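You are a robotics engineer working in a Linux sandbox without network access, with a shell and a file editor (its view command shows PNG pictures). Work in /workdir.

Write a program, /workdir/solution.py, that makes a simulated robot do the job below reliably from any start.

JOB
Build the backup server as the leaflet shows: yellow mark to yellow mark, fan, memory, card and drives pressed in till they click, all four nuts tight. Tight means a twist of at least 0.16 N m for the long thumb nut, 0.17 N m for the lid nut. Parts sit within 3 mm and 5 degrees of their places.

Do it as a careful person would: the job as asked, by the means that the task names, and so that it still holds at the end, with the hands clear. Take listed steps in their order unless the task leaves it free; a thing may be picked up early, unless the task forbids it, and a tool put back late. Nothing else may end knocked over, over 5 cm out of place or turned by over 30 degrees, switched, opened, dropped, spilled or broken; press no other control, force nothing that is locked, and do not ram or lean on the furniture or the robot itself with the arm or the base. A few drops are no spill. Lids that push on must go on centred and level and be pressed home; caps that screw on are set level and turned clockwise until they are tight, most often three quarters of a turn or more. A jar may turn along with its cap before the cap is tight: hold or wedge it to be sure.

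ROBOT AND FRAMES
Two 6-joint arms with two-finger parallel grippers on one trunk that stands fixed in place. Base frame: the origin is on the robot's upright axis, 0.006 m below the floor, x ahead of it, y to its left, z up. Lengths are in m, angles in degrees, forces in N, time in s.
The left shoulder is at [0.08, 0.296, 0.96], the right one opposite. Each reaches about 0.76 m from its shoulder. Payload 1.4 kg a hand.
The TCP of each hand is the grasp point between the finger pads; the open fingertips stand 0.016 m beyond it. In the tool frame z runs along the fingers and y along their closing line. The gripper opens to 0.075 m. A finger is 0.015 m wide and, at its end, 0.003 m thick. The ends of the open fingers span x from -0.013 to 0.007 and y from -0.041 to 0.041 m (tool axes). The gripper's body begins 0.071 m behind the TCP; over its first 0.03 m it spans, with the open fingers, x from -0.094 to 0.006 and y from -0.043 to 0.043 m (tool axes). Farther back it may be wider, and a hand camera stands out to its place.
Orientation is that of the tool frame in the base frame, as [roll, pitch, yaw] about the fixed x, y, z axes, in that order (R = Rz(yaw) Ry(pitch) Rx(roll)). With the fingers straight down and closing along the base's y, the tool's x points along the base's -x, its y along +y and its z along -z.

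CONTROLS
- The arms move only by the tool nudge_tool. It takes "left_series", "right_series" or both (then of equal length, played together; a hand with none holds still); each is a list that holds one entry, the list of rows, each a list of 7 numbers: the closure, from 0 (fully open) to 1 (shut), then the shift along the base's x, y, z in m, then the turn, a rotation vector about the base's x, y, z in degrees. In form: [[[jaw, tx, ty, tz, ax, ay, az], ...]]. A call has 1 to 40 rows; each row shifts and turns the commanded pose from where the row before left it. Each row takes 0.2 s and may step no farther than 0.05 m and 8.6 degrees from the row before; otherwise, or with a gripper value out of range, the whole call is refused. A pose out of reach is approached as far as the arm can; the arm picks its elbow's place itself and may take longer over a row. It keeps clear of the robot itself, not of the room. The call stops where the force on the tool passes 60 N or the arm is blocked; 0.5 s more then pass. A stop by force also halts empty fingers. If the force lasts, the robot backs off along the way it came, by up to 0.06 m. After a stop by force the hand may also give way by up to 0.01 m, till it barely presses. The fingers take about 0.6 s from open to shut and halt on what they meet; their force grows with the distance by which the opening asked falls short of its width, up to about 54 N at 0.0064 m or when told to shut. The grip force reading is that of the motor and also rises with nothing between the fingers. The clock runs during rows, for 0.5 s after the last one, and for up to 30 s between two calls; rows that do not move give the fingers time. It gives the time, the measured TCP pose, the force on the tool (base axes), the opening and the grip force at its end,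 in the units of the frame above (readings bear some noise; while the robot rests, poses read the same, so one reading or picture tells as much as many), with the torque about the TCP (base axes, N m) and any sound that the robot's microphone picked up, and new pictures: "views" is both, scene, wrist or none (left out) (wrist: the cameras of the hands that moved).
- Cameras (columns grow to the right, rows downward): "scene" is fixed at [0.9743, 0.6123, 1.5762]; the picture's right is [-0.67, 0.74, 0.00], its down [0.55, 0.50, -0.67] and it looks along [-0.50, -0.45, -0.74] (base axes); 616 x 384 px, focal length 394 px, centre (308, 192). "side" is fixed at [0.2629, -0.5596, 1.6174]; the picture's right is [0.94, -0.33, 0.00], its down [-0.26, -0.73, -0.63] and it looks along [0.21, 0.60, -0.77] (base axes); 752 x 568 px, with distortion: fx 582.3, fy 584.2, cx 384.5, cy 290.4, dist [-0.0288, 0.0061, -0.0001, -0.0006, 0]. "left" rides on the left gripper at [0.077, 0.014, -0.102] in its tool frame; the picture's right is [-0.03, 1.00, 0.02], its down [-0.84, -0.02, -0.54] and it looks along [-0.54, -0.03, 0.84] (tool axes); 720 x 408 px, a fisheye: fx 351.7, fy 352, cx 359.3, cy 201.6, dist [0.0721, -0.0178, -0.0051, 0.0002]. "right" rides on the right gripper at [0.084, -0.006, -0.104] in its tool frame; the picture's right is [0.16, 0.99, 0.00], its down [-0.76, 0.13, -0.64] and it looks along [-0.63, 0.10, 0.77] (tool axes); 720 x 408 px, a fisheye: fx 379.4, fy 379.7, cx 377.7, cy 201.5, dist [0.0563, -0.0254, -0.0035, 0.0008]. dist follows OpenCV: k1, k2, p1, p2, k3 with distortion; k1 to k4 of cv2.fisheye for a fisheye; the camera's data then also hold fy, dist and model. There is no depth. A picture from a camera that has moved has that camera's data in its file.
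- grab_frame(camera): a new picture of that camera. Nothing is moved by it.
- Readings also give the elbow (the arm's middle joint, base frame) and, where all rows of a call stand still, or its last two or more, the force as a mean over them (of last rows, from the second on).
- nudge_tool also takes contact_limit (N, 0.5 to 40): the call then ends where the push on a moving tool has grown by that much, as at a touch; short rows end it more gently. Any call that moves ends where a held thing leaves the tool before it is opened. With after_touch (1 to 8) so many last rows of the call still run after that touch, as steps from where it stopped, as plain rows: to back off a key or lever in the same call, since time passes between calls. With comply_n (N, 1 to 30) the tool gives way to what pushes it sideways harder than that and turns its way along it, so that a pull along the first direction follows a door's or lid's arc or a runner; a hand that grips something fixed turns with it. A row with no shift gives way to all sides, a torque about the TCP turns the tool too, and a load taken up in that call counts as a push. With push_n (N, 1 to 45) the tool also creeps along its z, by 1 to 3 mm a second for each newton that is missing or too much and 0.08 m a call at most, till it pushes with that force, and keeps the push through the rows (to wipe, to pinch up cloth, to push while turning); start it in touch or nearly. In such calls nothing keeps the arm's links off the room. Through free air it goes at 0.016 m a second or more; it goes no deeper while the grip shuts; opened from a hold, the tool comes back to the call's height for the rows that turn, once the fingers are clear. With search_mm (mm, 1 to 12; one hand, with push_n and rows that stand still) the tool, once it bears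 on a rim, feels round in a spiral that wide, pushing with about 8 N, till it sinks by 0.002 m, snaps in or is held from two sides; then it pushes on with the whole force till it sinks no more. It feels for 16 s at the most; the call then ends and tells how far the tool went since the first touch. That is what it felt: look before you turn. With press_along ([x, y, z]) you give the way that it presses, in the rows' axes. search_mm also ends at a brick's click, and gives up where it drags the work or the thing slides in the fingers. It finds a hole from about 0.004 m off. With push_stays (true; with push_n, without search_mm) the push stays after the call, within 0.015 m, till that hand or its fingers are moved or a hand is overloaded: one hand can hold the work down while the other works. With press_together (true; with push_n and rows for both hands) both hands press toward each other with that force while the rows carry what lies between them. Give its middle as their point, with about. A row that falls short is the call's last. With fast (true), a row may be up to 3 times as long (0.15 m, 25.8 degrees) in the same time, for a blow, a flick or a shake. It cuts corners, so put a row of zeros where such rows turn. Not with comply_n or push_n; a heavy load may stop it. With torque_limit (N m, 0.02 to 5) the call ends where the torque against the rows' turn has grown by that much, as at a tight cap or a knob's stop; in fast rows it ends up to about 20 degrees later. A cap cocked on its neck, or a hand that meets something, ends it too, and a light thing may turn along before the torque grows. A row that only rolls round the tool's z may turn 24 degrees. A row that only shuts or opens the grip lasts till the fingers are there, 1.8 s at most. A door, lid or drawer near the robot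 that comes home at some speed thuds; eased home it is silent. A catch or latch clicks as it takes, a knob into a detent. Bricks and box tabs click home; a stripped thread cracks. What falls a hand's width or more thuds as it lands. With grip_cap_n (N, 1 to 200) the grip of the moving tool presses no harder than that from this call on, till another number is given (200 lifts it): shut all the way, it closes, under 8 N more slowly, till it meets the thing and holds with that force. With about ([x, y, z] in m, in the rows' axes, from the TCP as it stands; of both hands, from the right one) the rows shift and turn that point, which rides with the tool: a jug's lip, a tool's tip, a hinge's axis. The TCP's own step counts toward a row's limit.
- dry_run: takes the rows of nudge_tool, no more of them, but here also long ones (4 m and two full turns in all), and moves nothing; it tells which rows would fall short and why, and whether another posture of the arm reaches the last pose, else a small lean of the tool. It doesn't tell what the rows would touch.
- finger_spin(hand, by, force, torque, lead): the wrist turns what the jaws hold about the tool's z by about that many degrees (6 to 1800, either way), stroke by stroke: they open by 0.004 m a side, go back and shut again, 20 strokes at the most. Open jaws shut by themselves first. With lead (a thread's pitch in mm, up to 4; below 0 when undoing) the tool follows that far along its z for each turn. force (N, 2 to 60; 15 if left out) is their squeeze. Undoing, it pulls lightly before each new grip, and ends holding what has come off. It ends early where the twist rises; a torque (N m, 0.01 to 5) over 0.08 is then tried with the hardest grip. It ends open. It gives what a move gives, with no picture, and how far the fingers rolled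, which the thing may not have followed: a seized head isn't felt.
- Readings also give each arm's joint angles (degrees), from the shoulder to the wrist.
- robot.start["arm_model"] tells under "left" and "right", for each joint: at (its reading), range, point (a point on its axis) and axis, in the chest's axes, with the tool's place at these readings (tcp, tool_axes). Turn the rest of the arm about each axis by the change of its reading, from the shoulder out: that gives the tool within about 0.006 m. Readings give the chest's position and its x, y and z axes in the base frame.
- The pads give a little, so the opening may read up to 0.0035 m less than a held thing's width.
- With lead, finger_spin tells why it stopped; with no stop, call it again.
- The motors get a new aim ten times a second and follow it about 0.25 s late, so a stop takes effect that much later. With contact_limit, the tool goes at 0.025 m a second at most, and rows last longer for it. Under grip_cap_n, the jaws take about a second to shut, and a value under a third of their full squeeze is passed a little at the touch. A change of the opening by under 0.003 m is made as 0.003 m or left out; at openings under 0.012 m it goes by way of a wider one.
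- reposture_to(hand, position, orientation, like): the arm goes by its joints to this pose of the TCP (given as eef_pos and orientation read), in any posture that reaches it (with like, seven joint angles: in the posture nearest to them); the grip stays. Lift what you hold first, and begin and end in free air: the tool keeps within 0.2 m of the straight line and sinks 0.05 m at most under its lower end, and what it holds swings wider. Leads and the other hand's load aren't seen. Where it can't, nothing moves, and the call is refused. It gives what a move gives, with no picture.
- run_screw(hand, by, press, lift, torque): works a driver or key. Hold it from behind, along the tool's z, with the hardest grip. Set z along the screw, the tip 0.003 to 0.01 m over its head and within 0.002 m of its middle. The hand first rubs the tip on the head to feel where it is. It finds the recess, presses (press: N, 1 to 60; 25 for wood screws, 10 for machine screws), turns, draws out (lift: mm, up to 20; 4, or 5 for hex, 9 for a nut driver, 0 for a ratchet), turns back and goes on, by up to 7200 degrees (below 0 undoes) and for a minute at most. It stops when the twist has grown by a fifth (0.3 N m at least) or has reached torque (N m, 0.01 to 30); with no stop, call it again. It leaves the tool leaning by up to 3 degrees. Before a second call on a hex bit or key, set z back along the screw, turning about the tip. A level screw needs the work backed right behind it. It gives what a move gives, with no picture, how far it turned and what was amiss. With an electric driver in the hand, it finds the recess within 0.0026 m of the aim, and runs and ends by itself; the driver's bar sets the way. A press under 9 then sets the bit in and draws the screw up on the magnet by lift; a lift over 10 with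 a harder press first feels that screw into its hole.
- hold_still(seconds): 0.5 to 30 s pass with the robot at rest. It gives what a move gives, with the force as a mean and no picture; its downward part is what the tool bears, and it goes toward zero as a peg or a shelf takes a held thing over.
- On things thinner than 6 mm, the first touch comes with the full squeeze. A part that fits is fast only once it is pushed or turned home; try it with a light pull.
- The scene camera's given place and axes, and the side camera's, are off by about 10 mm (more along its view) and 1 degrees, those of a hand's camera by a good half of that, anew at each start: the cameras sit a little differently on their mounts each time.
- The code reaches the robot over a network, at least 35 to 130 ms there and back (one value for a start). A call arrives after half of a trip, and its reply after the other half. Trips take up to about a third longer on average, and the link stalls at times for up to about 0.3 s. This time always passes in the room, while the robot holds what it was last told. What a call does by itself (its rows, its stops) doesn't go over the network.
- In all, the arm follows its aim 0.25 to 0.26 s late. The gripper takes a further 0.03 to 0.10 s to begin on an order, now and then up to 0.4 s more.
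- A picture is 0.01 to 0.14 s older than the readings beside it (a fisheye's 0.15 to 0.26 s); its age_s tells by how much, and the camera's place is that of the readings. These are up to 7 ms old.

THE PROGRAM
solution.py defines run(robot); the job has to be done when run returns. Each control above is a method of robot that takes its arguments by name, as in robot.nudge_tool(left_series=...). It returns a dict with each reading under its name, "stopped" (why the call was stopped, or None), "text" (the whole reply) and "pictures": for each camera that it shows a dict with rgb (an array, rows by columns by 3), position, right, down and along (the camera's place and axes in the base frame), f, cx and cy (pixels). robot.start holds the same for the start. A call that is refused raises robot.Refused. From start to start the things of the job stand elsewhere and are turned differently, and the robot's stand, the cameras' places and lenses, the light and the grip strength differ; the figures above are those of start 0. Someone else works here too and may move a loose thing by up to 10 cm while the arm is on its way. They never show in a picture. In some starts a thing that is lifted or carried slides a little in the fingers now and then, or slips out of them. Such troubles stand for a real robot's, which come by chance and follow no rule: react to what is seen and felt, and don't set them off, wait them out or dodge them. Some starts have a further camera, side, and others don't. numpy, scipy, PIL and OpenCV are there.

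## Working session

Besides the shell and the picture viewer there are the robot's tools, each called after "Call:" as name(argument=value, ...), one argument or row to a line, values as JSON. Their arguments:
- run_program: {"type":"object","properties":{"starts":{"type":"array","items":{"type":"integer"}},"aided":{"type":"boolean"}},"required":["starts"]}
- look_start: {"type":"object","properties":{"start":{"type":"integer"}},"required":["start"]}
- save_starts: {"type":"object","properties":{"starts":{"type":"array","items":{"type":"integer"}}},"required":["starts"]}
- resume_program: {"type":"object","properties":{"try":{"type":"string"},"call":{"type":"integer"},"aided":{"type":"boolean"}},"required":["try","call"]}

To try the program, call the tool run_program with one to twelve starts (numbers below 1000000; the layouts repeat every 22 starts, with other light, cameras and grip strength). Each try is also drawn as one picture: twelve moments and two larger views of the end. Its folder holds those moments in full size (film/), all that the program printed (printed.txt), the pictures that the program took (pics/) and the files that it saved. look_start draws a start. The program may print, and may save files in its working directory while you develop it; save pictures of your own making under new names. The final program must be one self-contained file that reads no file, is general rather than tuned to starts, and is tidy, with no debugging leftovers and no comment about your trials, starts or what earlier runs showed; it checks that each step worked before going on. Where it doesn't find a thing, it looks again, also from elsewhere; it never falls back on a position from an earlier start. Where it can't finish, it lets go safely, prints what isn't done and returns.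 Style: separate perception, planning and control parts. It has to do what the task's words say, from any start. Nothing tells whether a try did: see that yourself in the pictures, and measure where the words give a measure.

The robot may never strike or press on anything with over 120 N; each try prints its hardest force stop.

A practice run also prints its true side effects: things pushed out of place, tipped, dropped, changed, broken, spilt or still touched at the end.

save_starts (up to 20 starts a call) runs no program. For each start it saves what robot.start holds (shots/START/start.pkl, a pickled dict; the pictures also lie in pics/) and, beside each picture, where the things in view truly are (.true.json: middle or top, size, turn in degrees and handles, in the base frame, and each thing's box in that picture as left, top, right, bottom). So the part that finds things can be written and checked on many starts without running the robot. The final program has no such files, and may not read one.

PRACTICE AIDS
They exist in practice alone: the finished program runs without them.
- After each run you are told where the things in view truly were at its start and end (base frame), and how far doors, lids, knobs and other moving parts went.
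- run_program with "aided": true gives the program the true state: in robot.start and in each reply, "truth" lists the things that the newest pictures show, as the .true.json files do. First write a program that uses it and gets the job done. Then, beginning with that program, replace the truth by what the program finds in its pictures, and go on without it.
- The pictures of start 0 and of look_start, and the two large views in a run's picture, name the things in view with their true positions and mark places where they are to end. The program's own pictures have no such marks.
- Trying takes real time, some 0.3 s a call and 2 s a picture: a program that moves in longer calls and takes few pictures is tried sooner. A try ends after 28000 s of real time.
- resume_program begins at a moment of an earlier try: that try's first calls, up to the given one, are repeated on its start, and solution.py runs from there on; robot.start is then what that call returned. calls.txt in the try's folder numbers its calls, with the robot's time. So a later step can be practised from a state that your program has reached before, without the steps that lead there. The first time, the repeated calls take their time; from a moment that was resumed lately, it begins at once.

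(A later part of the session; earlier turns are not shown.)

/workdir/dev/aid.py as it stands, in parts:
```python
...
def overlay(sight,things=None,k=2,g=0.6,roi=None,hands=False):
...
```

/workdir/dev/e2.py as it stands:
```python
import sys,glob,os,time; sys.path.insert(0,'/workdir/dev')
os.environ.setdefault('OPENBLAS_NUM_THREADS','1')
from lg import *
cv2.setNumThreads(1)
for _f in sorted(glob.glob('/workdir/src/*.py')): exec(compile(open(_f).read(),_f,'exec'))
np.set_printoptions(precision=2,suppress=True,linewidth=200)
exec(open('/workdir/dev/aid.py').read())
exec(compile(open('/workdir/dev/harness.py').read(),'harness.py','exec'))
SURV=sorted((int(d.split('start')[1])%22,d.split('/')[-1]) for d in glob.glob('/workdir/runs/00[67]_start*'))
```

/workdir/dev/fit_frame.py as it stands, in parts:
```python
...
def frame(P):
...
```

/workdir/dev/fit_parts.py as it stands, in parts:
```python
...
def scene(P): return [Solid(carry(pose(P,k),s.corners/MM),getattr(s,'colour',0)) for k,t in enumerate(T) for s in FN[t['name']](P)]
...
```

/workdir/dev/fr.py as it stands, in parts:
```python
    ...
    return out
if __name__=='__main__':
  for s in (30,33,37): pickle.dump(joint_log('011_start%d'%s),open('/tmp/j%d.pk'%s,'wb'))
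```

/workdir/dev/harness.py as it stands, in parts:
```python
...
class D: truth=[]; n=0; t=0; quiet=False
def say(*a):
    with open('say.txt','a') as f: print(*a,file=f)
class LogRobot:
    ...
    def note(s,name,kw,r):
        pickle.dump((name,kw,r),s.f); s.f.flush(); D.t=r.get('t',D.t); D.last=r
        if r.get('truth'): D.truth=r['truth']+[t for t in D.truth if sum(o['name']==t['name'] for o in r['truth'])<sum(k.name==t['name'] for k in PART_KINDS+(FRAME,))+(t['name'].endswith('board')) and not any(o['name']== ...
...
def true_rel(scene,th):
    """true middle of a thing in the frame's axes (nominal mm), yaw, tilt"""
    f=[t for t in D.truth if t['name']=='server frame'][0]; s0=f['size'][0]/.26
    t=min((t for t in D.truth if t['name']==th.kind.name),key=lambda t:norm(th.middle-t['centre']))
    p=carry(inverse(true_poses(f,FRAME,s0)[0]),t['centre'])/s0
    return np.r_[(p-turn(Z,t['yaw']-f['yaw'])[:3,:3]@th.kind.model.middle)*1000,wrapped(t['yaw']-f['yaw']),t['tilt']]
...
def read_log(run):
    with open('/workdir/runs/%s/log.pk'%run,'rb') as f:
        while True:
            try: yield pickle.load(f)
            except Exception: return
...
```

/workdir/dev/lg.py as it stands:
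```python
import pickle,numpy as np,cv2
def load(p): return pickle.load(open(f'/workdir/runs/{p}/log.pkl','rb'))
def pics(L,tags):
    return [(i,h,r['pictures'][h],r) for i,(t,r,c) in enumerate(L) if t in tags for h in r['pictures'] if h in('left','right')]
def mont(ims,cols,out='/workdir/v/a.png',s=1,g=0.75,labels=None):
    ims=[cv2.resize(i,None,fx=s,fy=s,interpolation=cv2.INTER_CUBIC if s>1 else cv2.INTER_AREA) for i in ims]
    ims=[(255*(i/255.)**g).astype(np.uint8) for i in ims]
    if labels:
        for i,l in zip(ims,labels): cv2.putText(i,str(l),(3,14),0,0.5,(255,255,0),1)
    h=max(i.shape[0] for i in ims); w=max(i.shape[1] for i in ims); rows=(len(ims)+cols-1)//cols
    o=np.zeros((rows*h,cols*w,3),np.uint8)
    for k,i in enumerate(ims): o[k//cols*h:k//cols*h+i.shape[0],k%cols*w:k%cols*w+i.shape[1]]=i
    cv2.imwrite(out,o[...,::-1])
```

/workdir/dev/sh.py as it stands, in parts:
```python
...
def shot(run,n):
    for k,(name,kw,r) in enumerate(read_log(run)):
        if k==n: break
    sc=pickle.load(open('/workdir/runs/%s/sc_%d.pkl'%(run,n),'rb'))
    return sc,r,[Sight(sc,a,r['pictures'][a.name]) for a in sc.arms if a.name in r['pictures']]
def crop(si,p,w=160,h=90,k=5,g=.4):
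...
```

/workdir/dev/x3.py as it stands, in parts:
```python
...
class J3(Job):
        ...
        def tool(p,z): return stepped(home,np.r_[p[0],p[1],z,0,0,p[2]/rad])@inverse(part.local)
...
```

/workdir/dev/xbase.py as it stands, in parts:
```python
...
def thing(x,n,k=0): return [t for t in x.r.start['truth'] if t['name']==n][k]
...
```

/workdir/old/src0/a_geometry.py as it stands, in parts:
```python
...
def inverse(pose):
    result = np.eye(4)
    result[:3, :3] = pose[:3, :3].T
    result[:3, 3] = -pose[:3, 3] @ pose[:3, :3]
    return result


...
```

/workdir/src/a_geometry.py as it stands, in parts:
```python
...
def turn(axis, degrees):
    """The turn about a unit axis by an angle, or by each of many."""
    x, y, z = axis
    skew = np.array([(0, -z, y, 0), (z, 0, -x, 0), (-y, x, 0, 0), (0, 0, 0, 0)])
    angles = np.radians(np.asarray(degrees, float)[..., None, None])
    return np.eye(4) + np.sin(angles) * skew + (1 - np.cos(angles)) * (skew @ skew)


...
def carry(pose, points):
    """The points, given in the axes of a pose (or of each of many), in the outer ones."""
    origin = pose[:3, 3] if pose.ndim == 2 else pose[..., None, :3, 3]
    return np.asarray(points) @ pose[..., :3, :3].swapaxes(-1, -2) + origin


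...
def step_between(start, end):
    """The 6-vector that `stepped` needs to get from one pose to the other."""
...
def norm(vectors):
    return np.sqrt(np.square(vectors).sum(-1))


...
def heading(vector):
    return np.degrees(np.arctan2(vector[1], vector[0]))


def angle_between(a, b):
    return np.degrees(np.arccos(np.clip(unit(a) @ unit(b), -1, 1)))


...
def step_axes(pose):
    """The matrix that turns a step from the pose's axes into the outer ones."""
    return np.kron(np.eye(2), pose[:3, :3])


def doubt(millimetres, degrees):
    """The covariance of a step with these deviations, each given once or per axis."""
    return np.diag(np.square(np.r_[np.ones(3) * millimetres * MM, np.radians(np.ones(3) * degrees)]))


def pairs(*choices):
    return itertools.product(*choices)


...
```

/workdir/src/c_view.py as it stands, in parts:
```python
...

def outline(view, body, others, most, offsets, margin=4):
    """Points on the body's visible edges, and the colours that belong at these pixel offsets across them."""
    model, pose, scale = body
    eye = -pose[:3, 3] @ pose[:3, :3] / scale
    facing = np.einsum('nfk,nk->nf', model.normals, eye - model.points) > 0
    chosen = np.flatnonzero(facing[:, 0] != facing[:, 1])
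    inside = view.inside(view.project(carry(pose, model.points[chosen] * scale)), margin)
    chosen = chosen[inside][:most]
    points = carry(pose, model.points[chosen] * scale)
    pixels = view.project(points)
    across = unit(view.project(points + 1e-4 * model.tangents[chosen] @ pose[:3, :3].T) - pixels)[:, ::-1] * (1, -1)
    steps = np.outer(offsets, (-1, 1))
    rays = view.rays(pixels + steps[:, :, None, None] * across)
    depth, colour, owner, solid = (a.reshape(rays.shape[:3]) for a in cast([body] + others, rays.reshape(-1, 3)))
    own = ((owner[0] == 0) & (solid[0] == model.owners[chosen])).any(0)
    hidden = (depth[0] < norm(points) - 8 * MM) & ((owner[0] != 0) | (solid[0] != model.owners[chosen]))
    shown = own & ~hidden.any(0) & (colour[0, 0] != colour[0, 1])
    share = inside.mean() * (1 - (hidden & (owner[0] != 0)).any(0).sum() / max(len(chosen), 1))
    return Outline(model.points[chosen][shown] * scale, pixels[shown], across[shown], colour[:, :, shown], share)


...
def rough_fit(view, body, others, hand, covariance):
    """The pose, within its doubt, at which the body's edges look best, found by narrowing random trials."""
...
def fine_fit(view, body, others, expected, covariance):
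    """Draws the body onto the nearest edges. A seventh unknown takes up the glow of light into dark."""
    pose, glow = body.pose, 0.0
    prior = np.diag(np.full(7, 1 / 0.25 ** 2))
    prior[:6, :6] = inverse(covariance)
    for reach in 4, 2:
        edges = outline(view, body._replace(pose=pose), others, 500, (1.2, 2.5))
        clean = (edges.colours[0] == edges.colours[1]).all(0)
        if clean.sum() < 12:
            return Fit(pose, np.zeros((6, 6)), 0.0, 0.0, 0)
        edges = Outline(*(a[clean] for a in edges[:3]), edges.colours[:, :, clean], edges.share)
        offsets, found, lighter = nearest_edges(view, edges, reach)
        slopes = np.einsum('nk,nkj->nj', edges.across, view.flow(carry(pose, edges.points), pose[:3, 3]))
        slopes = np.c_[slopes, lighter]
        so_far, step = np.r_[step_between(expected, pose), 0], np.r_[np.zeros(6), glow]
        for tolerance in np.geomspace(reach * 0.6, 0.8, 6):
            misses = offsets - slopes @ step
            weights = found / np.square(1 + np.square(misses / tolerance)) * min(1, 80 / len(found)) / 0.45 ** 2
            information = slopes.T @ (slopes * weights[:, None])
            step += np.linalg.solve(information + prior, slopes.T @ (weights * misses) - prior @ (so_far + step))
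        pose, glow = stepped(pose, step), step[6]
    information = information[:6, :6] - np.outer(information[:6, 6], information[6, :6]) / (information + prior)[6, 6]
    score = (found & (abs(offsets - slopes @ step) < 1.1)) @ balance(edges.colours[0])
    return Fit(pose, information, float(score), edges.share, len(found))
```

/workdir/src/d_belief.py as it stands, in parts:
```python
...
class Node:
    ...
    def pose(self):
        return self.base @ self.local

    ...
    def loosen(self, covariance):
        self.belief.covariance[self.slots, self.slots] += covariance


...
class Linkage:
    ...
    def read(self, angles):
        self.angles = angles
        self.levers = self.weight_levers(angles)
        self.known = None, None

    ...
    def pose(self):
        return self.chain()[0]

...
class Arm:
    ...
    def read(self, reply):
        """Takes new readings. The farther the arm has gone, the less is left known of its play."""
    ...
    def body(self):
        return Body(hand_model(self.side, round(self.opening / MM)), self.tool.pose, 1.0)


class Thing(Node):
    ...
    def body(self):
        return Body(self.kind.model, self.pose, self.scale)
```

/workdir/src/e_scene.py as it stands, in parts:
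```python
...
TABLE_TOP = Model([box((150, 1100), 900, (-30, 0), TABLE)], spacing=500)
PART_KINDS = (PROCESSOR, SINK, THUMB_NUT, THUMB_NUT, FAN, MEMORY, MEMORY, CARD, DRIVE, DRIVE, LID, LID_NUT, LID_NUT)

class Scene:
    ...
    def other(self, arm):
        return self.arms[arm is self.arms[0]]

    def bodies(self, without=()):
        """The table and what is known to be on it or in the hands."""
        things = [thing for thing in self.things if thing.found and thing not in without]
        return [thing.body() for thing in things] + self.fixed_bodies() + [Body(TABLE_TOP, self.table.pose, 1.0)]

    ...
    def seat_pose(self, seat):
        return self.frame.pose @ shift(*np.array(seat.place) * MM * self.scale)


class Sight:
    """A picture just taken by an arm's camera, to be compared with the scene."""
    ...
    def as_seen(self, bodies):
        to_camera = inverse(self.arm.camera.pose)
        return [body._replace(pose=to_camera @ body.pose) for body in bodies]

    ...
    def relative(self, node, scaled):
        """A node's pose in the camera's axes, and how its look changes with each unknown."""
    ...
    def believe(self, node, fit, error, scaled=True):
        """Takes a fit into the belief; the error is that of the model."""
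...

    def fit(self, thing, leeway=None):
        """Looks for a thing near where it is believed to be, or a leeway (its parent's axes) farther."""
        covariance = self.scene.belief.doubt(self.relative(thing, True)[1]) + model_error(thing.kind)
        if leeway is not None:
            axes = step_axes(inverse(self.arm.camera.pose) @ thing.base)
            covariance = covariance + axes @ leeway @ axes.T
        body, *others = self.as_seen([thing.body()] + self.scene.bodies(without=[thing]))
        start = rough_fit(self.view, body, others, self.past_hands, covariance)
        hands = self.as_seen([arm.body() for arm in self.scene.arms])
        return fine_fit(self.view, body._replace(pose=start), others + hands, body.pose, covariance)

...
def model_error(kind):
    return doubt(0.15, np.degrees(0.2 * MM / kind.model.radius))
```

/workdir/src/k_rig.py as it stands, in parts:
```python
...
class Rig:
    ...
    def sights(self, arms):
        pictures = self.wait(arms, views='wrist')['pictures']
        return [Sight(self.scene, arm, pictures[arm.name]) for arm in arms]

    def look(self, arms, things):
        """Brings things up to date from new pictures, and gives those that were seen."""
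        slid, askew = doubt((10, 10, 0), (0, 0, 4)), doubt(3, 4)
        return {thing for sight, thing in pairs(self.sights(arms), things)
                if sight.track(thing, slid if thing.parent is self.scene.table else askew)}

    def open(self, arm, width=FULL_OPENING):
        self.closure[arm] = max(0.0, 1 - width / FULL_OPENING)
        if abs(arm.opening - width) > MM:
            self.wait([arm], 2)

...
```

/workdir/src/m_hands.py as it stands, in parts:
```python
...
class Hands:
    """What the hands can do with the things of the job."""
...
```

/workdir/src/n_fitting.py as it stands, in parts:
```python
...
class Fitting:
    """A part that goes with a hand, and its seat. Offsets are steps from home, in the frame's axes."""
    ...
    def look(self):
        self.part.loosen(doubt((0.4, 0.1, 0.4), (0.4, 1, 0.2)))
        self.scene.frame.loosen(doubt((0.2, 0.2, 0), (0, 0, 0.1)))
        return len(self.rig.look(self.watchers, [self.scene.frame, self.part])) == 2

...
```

View /workdir/v/a.png

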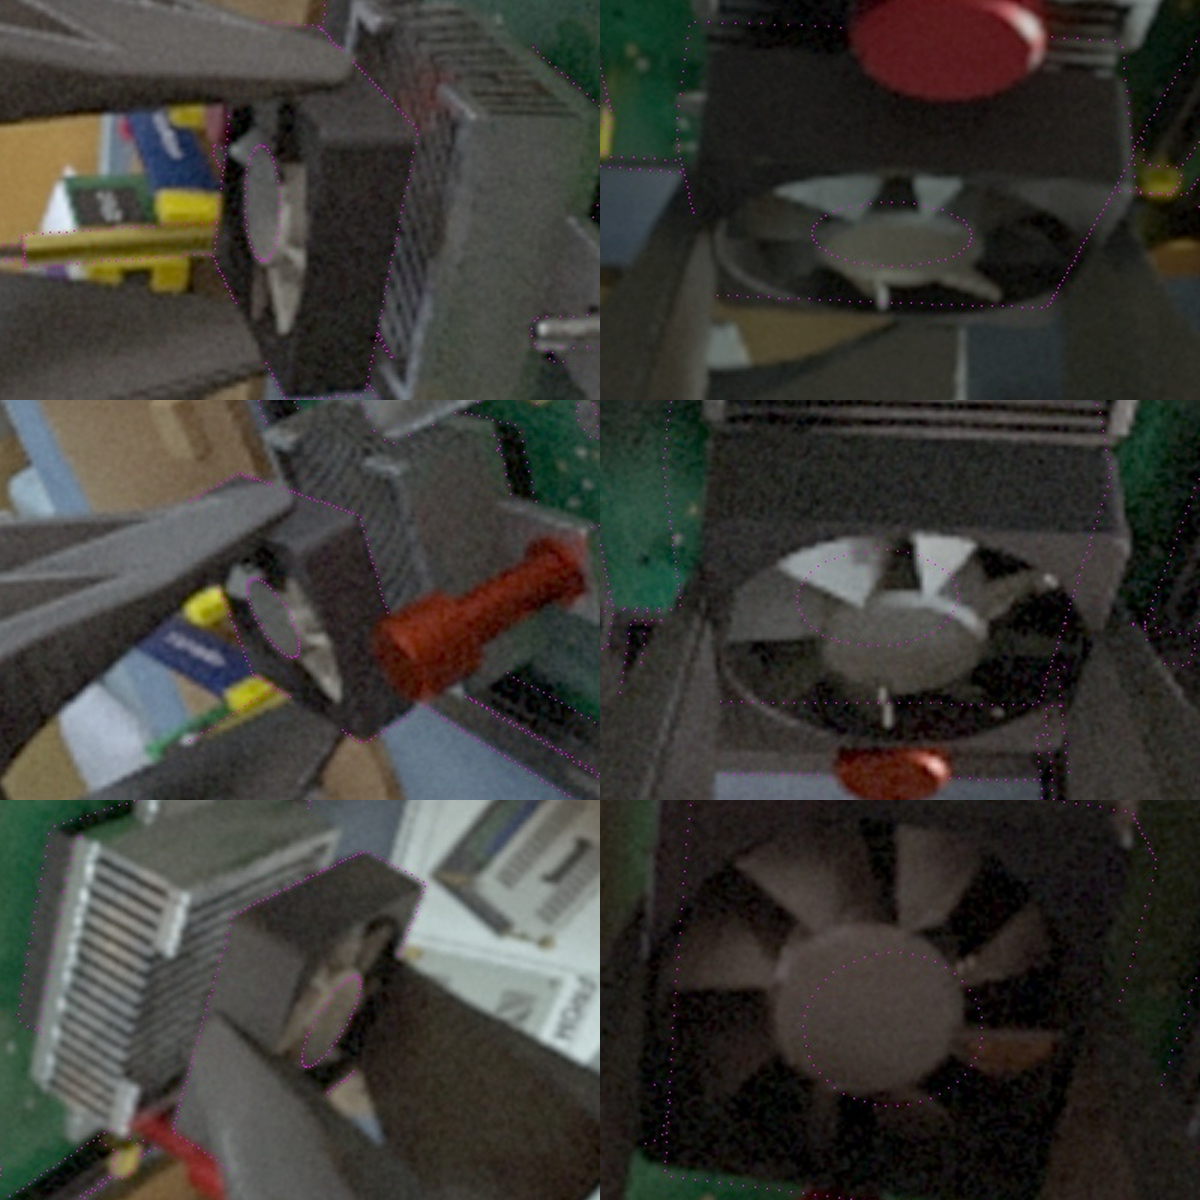

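```bash
cd /workdir/dev; du -sh ../runs; df -h /workdir | tail -1; mkdir -p /workdir/bench; cat > mkbench.py <<'E'
from e2 import *
# cut the fittings out of runs
for run in sys.argv[1:]:
    lines=open('/workdir/runs/%s/say.txt'%run).read().split('\n'); F=[]; cur=None
    for i,l in enumerate(lines):
        m=re.match(r'== checkpoint ov(\d+)',l)
        if m: cur=[int(m[1]),[]]; F.append(cur)
        if l.startswith('     was'): cur[1].append(int(re.match(r' *#(\d+)',lines[i-1])[1]))
    R=[r for _,_,r in read_log(run)]
    for k,ns in F:
        if not ns: continue
        ns=ns[:6]; T=[]; D.truth=[]; lr=LogRobot.__new__(LogRobot); lr.f=open('/dev/null','wb')
        for n,r in enumerate(R[:ns[-1]+1]):
            lr.note('',{},dict(truth=r.get('truth')))
            if n in ns: T.append(D.truth)
        pickle.dump((k,open('/workdir/runs/%s/sc_%d.pkl'%(run,ns[0]),'rb').read(),[n-ns[0] for n in ns],R[ns[0]:ns[-1]+1],T),open('/workdir/bench/%s_%02d.pkl'%(run,k),'wb'))
E
python mkbench.py 015_start{1,3,8,9,11,15,32,41}; ls ../bench | wc -l
cat > bench.py <<'E'
from e2 import *
exec(open('/workdir/dev/bp.py').read())
def one(f,pics=False):
    k,s,ns,R,T=pickle.load(open(f,'rb')); sc=pickle.loads(s); part,seat=sc.parts[k],SEATS[k]; arm=[a for a in sc.arms if a.load is part][0]
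    rig=Rig(None,sc); tw=min(part.kind.twins,key=lambda t:norm(step_between(sc.seat_pose(seat)@t,part.pose)[3:]))
    F=Fitting(Hands(rig),arm,part,seat,tw); out=[]; ims=[]; prep(sc,part)
    for n,r in enumerate(R):
        if n:
            for a in sc.arms: a.read(r)
        if n in ns:
            F.watchers=[a for a in (arm,sc.other(arm)) if a.name in r['pictures']]; S=[Sight(sc,a,r['pictures'][a.name]) for a in F.watchers]
            rig.sights=lambda arms:S; F.look(); D.truth=T[ns.index(n)]; t=true_rel(sc,part)
            rel=inverse(sc.frame.pose)@part.pose; yaw=heading(rel[:,0])
            e=(carry(rel,part.kind.model.middle*sc.scale)/sc.scale-turn(Z,t[3])[:3,:3]@part.kind.model.middle)*1000-t[:3]
            out.append(np.r_[e,0 if part.kind.round else (yaw-t[3]+45)%90-45,angle_between(part.pose[:3,2],Z)-t[4]])
            if pics: ims+=[overlay(si,[part,sc.frame]+[p for p in sc.parts if p.parent is sc.frame],3,roi=(600,400)) for si in S]
    return (np.array(out),ims) if pics else np.array(out)
if __name__=='__main__':
    from multiprocessing import Pool
    fs=sorted(glob.glob('/workdir/bench/*%s.pkl'%(sys.argv[1] if sys.argv[1:] else '')),key=lambda f:f[-6:]+f)
    with Pool(2) as p: O=p.map(one,fs)
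    by={}
    for f,o in zip(fs,O): by.setdefault(PART_KINDS[int(f[-6:-4])].name,[]).append((f.split('start')[1][:-4],o))
    for k,v in by.items():
        A=np.vstack([o for _,o in v]); print('%-15s'%k,len(A),'mean',A.mean(0).round(1),'sd',A.std(0).round(2),'bad',*['%s:%.1f'%(n,norm(o[:,:2]).max()) for n,o in v if norm(o[:,:2]).max()>2])
E
echo "def prep(sc,part): pass" > bp.py; time python bench.py
```

```text
5.0G	../runs
/dev/vda        252G  6.5G   75G   8% /
69
processor       43 mean [-0.2  0.1 -0.7 -0.  -0.2] sd [0.7  0.44 0.6  0.7  0.69] bad 41_00:2.1
heat sink       24 mean [-0.1  0.  -1.   0.3  0. ] sd [0.9  0.91 0.62 1.25 0.97] bad 11_01:3.1 15_01:3.6 8_01:2.4
long thumb nut  27 mean [ 0.3 -0.2 -1.3  0.  -0.3] sd [0.76 0.94 1.   0.   1.8 ] bad 32_02:2.4 1_03:2.5
processor fan   42 mean [-0.1 -0.5 -1.7  0.   0.2] sd [3.44 2.06 1.17 0.94 1.12] bad 11_04:6.2 15_04:5.2 1_04:3.9 32_04:5.6 3_04:4.7 41_04:5.7 9_04:8.5
memory module   90 mean [-0.4 -0.4 -1.1 -0.1  0. ] sd [1.06 1.22 0.98 0.78 1.07] bad 41_05:6.4 11_06:5.9 15_06:2.1 1_06:4.1 3_06:3.8
network card    24 mean [-0.3  0.2 -1.2 -1.1  0.1] sd [0.94 0.72 0.47 1.81 1.11] bad 15_07:2.3 8_07:3.7
backup drive    36 mean [-0.9 -0.3 -1.   0.5 -0.2] sd [2.37 0.78 0.68 1.88 2.45] bad 15_08:3.4 8_08:3.0 9_08:5.6 15_09:2.0 9_09:5.5
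server lid      18 mean [ 0.2  0.2 -0.   0.1 -0.1] sd [0.76 1.23 0.71 0.58 0.49] bad 15_10:3.0
lid nut         12 mean [ 1.3  1.7 -5.2  0.   5.5] sd [2.13 2.83 3.63 0.   7.59] bad 9_11:2.0 11_12:7.0
real	0m43.338s
user	1m22.053s
sys	0m0.850s
```

```bash
cd /workdir/dev; python - <<'E'
import re
p='/workdir/src/e_scene.py'; s=open(p).read()
i=s.index('    def fit(self, thing, leeway=None):')
s=s[:i]+'''    def model_error(self, thing):
        """How far a fit may be off because edges lie a little otherwise than modelled: most of all in depth."""
        middle, radius = carry(inverse(self.arm.camera.pose), thing.middle), thing.kind.model.radius
        blur = (0.3 * MM + 0.0012 * norm(middle)) / radius
        return doubt(0.2, np.degrees(0.6 * blur)) + np.pad(np.outer(middle, middle) * blur ** 2, (0, 3))

    def fit(self, thing, leeway=None):
        """Looks for a thing near where it is believed to be, or a leeway (its parent's axes) farther."""
        covariance = self.scene.belief.doubt(self.relative(thing, True)[1]) + doubt(0.3, 0.2)
        if leeway is not None:
            axes = step_axes(inverse(self.arm.camera.pose) @ thing.base)
            covariance = covariance + axes @ leeway @ axes.T
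        body, *others = self.as_seen([thing.body()] + self.scene.bodies(without=[thing]))
        start = rough_fit(self.view, body, others, self.past_hands, covariance)
        hands = self.as_seen([arm.body() for arm in self.scene.arms])
        return fine_fit(self.view, body._replace(pose=start), others + hands, body.pose, covariance + self.model_error(thing))

    def take(self, thing, fit):
        """Believes a fit that is good enough, and tells whether it was."""
        if fit.score > 0.5:
            self.believe(thing, fit, self.model_error(thing))
        return fit.score > 0.5


def track(sights, thing, leeway):
    """Brings a thing's pose up to date, and tells whether it was seen. It may have moved by the leeway."""
    def gain(sight):
        fit, moved = sight.fit(thing), sight.fit(thing, leeway)
        return (moved.score - max(fit.score, 0.53)) * (moved.count > max(0.7 * fit.count, 25))

    if max(map(gain, sights)) > 0.07:
        thing.loosen(leeway)
    return any([sight.take(thing, sight.fit(thing)) for sight in sights])
'''
open(p,'w').write(s)
p='/workdir/src/k_rig.py'; s=open(p).read()
s=s.replace('''        slid, askew = doubt((10, 10, 0), (0, 0, 4)), doubt(3, 4)
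        return {thing for sight, thing in pairs(self.sights(arms), things)
                if sight.track(thing, slid if thing.parent is self.scene.table else askew)}
''','''        sights, slid, askew = self.sights(arms), doubt((10, 10, 0), (0, 0, 4)), doubt(3, 4)
        return [thing for thing in things if track(sights, thing, slid if thing.parent is self.scene.table else askew)]
''')
open(p,'w').write(s)
E
time python bench.py
```

```text
processor       43 mean [-0.1  0.1 -0.4 -0.1 -0.3] sd [0.54 0.47 0.55 0.33 0.72] bad
heat sink       24 mean [ 0.2  0.1 -0.9  0.2  0.9] sd [0.44 0.46 0.72 0.35 2.03] bad
long thumb nut  27 mean [ 0.2 -0.3 -1.4  0.  -0.6] sd [0.64 1.06 1.02 0.   2.07] bad 32_02:2.6
processor fan   42 mean [-0.2 -0.1 -1.  -0.3  0.5] sd [0.8  0.35 0.35 0.45 1.62] bad
memory module   90 mean [-0.2 -0.2 -0.8 -0.  -0. ] sd [0.66 0.55 0.83 0.37 1.33] bad 1_06:3.1 3_06:2.3
network card    24 mean [ 0.1  0.4 -1.2 -0.3 -0. ] sd [0.44 0.75 0.56 0.38 1.23] bad 1_07:2.3
backup drive    36 mean [ 0.1 -0.2 -0.5 -0.3  0.1] sd [0.65 0.78 0.82 0.48 0.41] bad 15_09:2.2 3_09:2.1
server lid      18 mean [ 0.4  0.2 -0.1  0.1 -0.1] sd [1.   1.07 0.62 0.55 0.48] bad 15_10:3.0
lid nut         12 mean [ 0.3  1.1 -2.1  0.   0. ] sd [0.37 1.31 1.21 0.   1.65] bad 32_11:2.5 11_12:2.6
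real	1m1.759s
user	1m57.604s
sys	0m1.010s
```

```bash
cd /workdir/dev; cat >> bench.py <<'E'
    for f,o in zip(fs,O):
        if abs(o[:,4]).max()>2.5: print(f.split('start')[1][:-4],'tilt',o[:,4].round(1),end=' | ')
E
sed -i 's/norm(o\[:,:2\]).max()>2\]/norm(o[:,:2]).max()>1.9]/' bench.py; python bench.py | tail -1
```

```text
11_01 tilt [ 1.3 -1.4 -2.8] | 15_01 tilt [4.  4.7 5.4] | 1_01 tilt [3.6 2.9 3.4] | 32_02 tilt [-1.1  4.1 -4.1 -4.6 -4.7  3.6] | 1_04 tilt [-0.7 -1.6 -2.5] | 32_04 tilt [ 3.6  1.2  2.4  2.   2.7 -2.2] | 41_04 tilt [2.6 2.6 2.1 2.8 3.  0.5] | 3_05 tilt [-2.5  2.5  1.3  1.8  2.5 -2.3] | 1_06 tilt [-0.3 -0.1 -0.9 -1.1  0.6  8.4] | 3_06 tilt [-2.1 -2.5 -0.7 -0.2 -2.9  1. ] | 32_11 tilt [-2.7 -0.1  3.6] | 
```

```bash
cd /workdir/dev; cat > bv.py <<'E'
from bench import *
ims=[]
for a in sys.argv[1:]:
    n,k=a.split(':'); o,I=one(glob.glob('/workdir/bench/*start%s.pkl'%n)[-1],True); ims+=I[2*int(k):2*int(k)+2]; print(a,o[int(k)])
mont(ims,2,g=1)
E
rm -f ../v/a.png; python bv.py 15_01:1 41_04:1 1_06:5
```

```text
15_01:1 [ 0.45  0.57 -0.5   0.38  4.74]
41_04:1 [-0.27 -0.19 -0.58 -0.87  2.59]
1_06:5 [-2.25 -2.16  2.89 -0.37  8.44]
```

View /workdir/v/a.png

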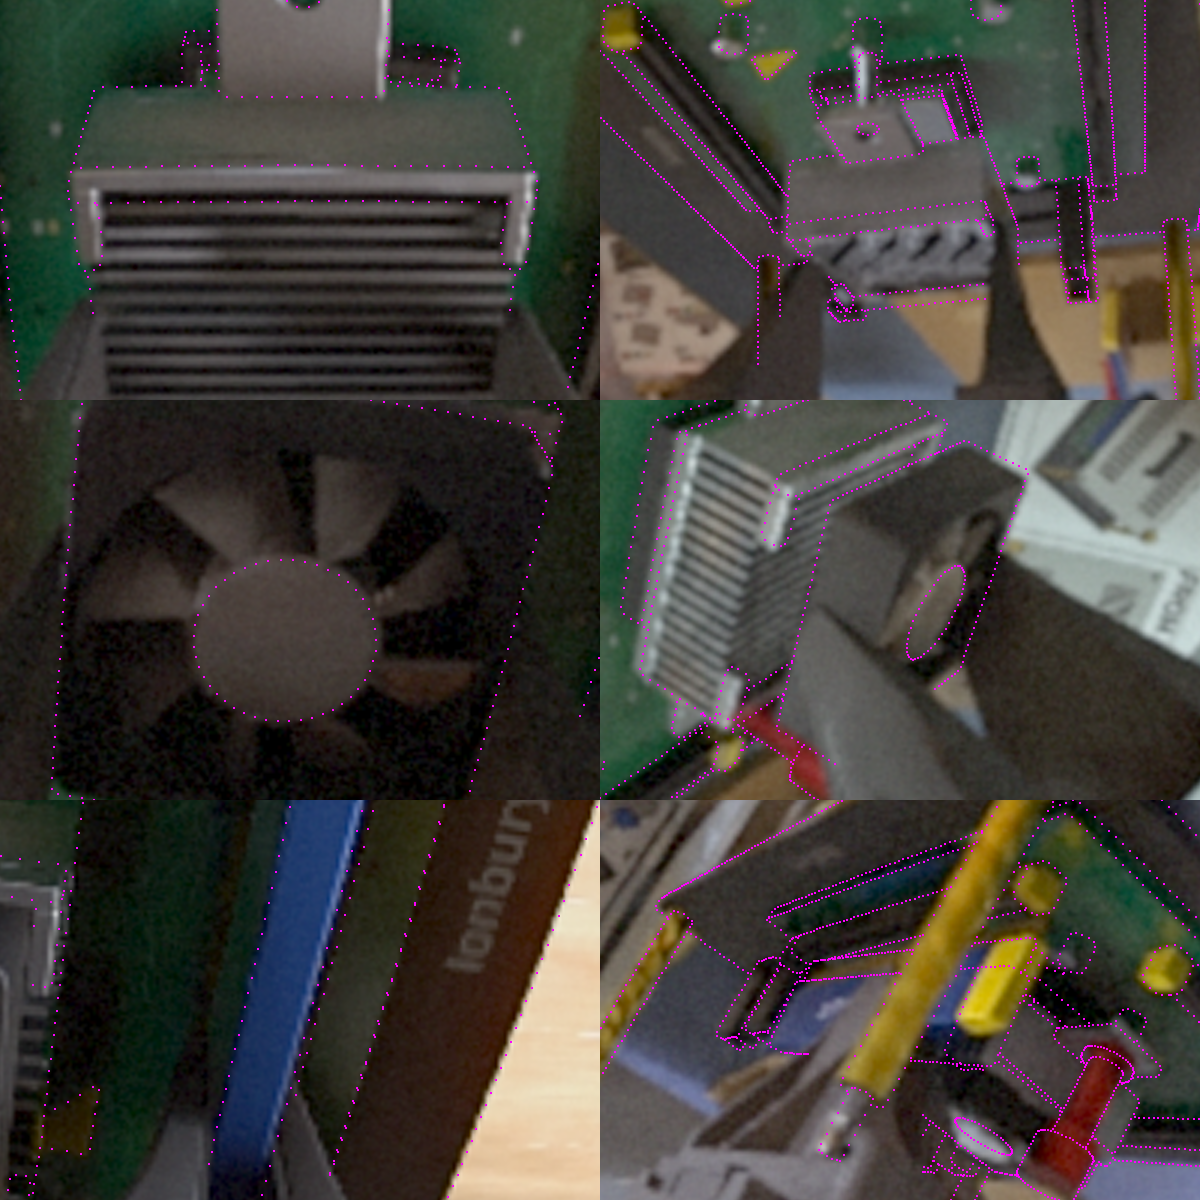

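```bash
cd /workdir/dev; python - <<'E'
p='/workdir/src/e_scene.py'; s=open(p).read()
s=s.replace('''def track(sights, thing, leeway):
    """Brings a thing's pose up to date, and tells whether it was seen. It may have moved by the leeway."""
    def gain(sight):
''','''def track(sights, thing):
    """Brings a thing's pose up to date, and tells whether it was seen. It may have slid on what bears it."""
    scene = sights[0].scene
    leeway = {scene.table: ON_TABLE, scene.frame: IN_SEAT}.get(thing.parent, IN_FINGERS)

    def gain(sight):
''')
s=s.replace('''PART_KINDS = (''','''ON_TABLE, IN_SEAT, IN_FINGERS = doubt((10, 10, 0), (0, 0, 4)), doubt(3, 4), doubt((3, 0.3, 3), (0.6, 5, 0.4))
PART_KINDS = (''',1)
open(p,'w').write(s)
p='/workdir/src/k_rig.py'; s=open(p).read()
s=s.replace('''        sights, slid, askew = self.sights(arms), doubt((10, 10, 0), (0, 0, 4)), doubt(3, 4)
        return [thing for thing in things if track(sights, thing, slid if thing.parent is self.scene.table else askew)]
''','''        sights = self.sights(arms)
        return [thing for thing in things if track(sights, thing)]
''')
open(p,'w').write(s)
p='/workdir/src/n_fitting.py'; s=open(p).read()
s=s.replace('''        self.part.loosen(doubt((0.4, 0.1, 0.4), (0.4, 1, 0.2)))
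''','''        self.part.loosen(0.01 * IN_FINGERS)
        self.arm.tool.loosen(doubt(1, 0.4))
''')
open(p,'w').write(s)
E
python bench.py
python - <<'E'
p='/workdir/src/c_view.py'; s=open(p).read()
s=s.replace('''def outline(view, body, others, most, offsets, margin=4):''','''def outline(view, body, others, most, offsets, margin=4, creases=False):''')
s=s.replace('''    chosen = np.flatnonzero(facing[:, 0] != facing[:, 1])
''','''    sharp = creases & (np.einsum('nk,nk->n', model.normals[:, 0], model.normals[:, 1]) < 0.5)
    chosen = np.flatnonzero(facing.any(1) & (sharp | ~facing.all(1)))
''')
s=s.replace('''    shown = own & ~hidden.any(0) & (colour[0, 0] != colour[0, 1])
''','''    folded = creases & (facing[chosen].all(1) | (abs(np.minimum(depth[0, 0], 9) - depth[0, 1]) > 8 * MM))
    shown = own & ~hidden.any(0) & (folded | (colour[0, 0] != colour[0, 1]))
''')
s=s.replace("others, 500, (1.2, 2.5))","others, 700, (1.2, 2.5), creases=True)")
open(p,'w').write(s)
E
python bench.py
```

```text
processor       43 mean [-0.1  0.1 -0.4 -0.  -0.3] sd [0.54 0.48 0.55 0.31 0.69] bad
heat sink       24 mean [ 0.2  0.1 -1.   0.2  0.9] sd [0.4  0.43 0.63 0.37 1.83] bad
long thumb nut  27 mean [ 0.1 -0.2 -1.3  0.  -0.5] sd [0.59 0.85 0.89 0.   1.37] bad 32_02:2.0
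processor fan   42 mean [-0.1 -0.2 -0.9 -0.2  0.3] sd [0.73 0.32 0.34 0.44 1.48] bad
memory module   90 mean [-0.3 -0.2 -0.9 -0.  -0.2] sd [0.62 0.5  0.66 0.35 0.82] bad 3_06:2.5
network card    24 mean [ 0.1  0.5 -1.3 -0.3  0.1] sd [0.45 0.73 0.57 0.38 1.29] bad 15_07:1.9 1_07:2.3
backup drive    36 mean [ 0.2 -0.2 -0.8 -0.4  0.1] sd [0.47 0.73 0.75 0.43 0.57] bad 15_09:2.2
server lid      18 mean [ 1.2  0.6 -0.6 -0.2 -0. ] sd [2.5  1.42 0.61 1.32 0.46] bad 15_10:9.7 8_10:2.0
lid nut         12 mean [ 1.   1.8 -3.3  0.  -0.4] sd [0.79 2.08 2.54 0.   1.34] bad 32_11:2.6 11_12:5.2
11_01 tilt [ 1.5 -1.4 -2.9] | 15_01 tilt [3.4 3.2 4.2] | 1_01 tilt [3.8 2.9 3.6] | 32_02 tilt [ 0.4  1.7 -2.5 -3.  -3.1  1.7] | 11_04 tilt [-2.6 -2.6  2.3  1.8  0.9 -0.1] | 1_04 tilt [-0.7 -1.5 -2.7] | 32_04 tilt [ 3.1  0.8  0.8  1.   0.7 -0.8] | 41_04 tilt [2.6 2.3 2.1 2.5 2.6 0.4] | 3_05 tilt [-1.6  2.1  0.2  0.7  1.5 -2.7] | 3_06 tilt [-2.1 -1.6 -1.4 -0.6 -2.9  0.8] | 9_07 tilt [-0.7 -0.8 -0.4 -0.2  0.6  2.7] | 3_09 tilt [2.7 0.8 0.1] | 32_11 tilt [-2.8 -1.9  2.3] | processor       43 mean [-0.   0.  -0.5 -0.  -0.2] sd [0.55 0.51 0.66 0.36 0.63] bad
heat sink       24 mean [ 0.3 -0.  -0.6  0.2  0.8] sd [0.64 0.46 0.56 0.39 1.87] bad
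long thumb nut  27 mean [ 0.2 -0.3 -1.5  0.  -0.6] sd [0.62 1.01 1.08 0.   1.81] bad 32_02:2.5
processor fan   42 mean [-0.2 -0.2 -1.  -0.3  0.3] sd [0.69 0.36 0.33 0.51 1.26] bad
memory module   90 mean [-0.  -0.2 -0.7 -0.  -0.1] sd [0.66 0.5  0.73 0.36 1.02] bad 3_06:2.4
network card    24 mean [ 0.1  0.4 -1.1 -0.3 -0.1] sd [0.42 0.69 0.42 0.41 0.91] bad 15_07:1.9
backup drive    36 mean [ 0.  -0.  -0.8 -0.3  0.5] sd [0.55 0.96 0.71 0.47 1.52] bad 15_09:2.0 3_09:3.2
server lid      18 mean [ 0.1  0.5 -0.3 -0.  -0. ] sd [0.72 0.86 0.84 0.53 0.44] bad 8_10:2.2
lid nut         12 mean [ 1.2  1.7 -2.5  0.   1. ] sd [0.81 1.84 2.07 0.   1.46] bad 32_11:2.2 11_12:4.7
15_01 tilt [5.3 4.7 5.4] | 32_02 tilt [-1.5  3.6 -3.7 -4.2 -4.3  2.9] | 41_04 tilt [2.8 2.8 1.9 2.4 3.2 0.3] | 3_05 tilt [-2.   3.5  1.7  2.4  3.1 -1.7] | 3_09 tilt [6.9 6.  1.4] | 32_11 tilt [-0.2  0.9  4.6] | 
```

```bash
cd /workdir/dev; cat > tmp.py <<'E'
from bench import *
old=Sight.take
def take(s,th,f):
    b=inverse(s.scene.frame.pose)@th.pose; r=old(s,th,f); a=inverse(s.scene.frame.pose)@th.pose
    if th is not s.scene.frame: print(s.arm.name,'%.2f %d'%(f.score,f.count),np.degrees(b[:2,2]).round(1),np.degrees(a[:2,2]).round(1),'sd',(np.sqrt(np.diag(s.scene.belief.covariance[th.slots,th.slots]))*np.repeat([1e3,57.3],3)).round(1),'true',true_rel(s.scene,th)[4] if D.truth else '')
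    return r
Sight.take=take
for n in sys.argv[1:]: print(n); D.truth=[]; one(glob.glob('/workdir/bench/*start%s.pkl'%n)[-1])
E
python tmp.py 15_01 3_09 41_04 | head -30
```

```text
15_01
right 0.74 270 [-2.2  0. ] [-6.1  0.5] sd [0.7 0.2 1.  0.4 0.4 0.3] true 
left 0.56 309 [-6.1  0.5] [-5.3  0.3] sd [0.4 0.2 0.5 0.3 0.3 0.2] true 
right 0.77 286 [-6.3 -0.3] [-6.5 -0.2] sd [0.4 0.2 0.5 0.3 0.3 0.2] true 0.0
left 0.71 306 [-6.5 -0.2] [-5.6 -0.3] sd [0.3 0.2 0.4 0.2 0.3 0.2] true 0.0
right 0.81 288 [-5.2  0.6] [-5.7  0.6] sd [0.3 0.2 0.4 0.2 0.3 0.2] true 1.0
left 0.79 312 [-5.7  0.6] [-5.4  0.6] sd [0.3 0.2 0.4 0.2 0.3 0.2] true 1.0
3_09
right 0.70 135 [0.2 0.6] [-0.   6.9] sd [0.8 0.2 1.  0.3 0.4 0.3] true 
left 0.43 254 [-0.   6.9] [-0.   6.9] sd [0.8 0.2 1.  0.3 0.4 0.3] true 
right 0.59 152 [1.5 7.8] [1.4 7.9] sd [0.6 0.2 0.8 0.2 0.3 0.2] true 0.0
left 0.37 241 [1.4 7.9] [1.4 7.9] sd [0.6 0.2 0.8 0.2 0.3 0.2] true 0.0
right 0.55 117 [0.3 5.5] [0.4 5.3] sd [0.7 0.2 0.8 0.2 0.4 0.2] true 0.0
left 0.72 219 [0.4 5.3] [0.4 3.4] sd [0.4 0.2 0.5 0.2 0.3 0.2] true 2.0
41_04
right 0.71 252 [ 0.8 -0.4] [ 4.6 -0.4] sd [0.9 0.2 1.1 0.5 0.6 0.4] true 
left 0.74 228 [ 4.6 -0.4] [ 2.8 -0.2] sd [0.4 0.2 0.5 0.4 0.4 0.3] true 
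right 0.66 253 [ 2.5 -0.3] [ 3.3 -0.3] sd [0.4 0.2 0.5 0.3 0.4 0.3] true 0.0
left 0.66 248 [ 3.3 -0.3] [ 2.8 -0.4] sd [0.3 0.2 0.4 0.3 0.4 0.3] true 0.0
right 0.69 213 [ 3.  -0.3] [ 3.3 -0.6] sd [1.  0.2 1.2 0.4 0.5 0.4] true 0.0
left 0.51 189 [ 3.3 -0.6] [ 1.9 -0.3] sd [0.4 0.2 0.5 0.4 0.4 0.3] true 0.0
right 0.67 252 [ 2.3 -0.4] [ 3.3 -0.4] sd [0.4 0.2 0.5 0.3 0.4 0.3] true 0.0
left 0.71 223 [ 3.3 -0.4] [ 2.4 -0.3] sd [0.3 0.2 0.4 0.3 0.4 0.3] true 0.0
right 0.68 251 [ 2.6 -0.4] [ 3.5 -0.4] sd [0.4 0.2 0.4 0.3 0.4 0.2] true 0.0
left 0.72 230 [ 3.5 -0.4] [ 3.1 -0.4] sd [0.3 0.2 0.4 0.2 0.3 0.2] true 0.0
right 0.61 215 [2.1 0.1] [2.3 0. ] sd [0.4 0.2 0.4 0.2 0.4 0.2] true 0.0
left 0.61 181 [2.3 0. ] [1.3 0. ] sd [0.3 0.2 0.4 0.2 0.3 0.2] true 0.0
```

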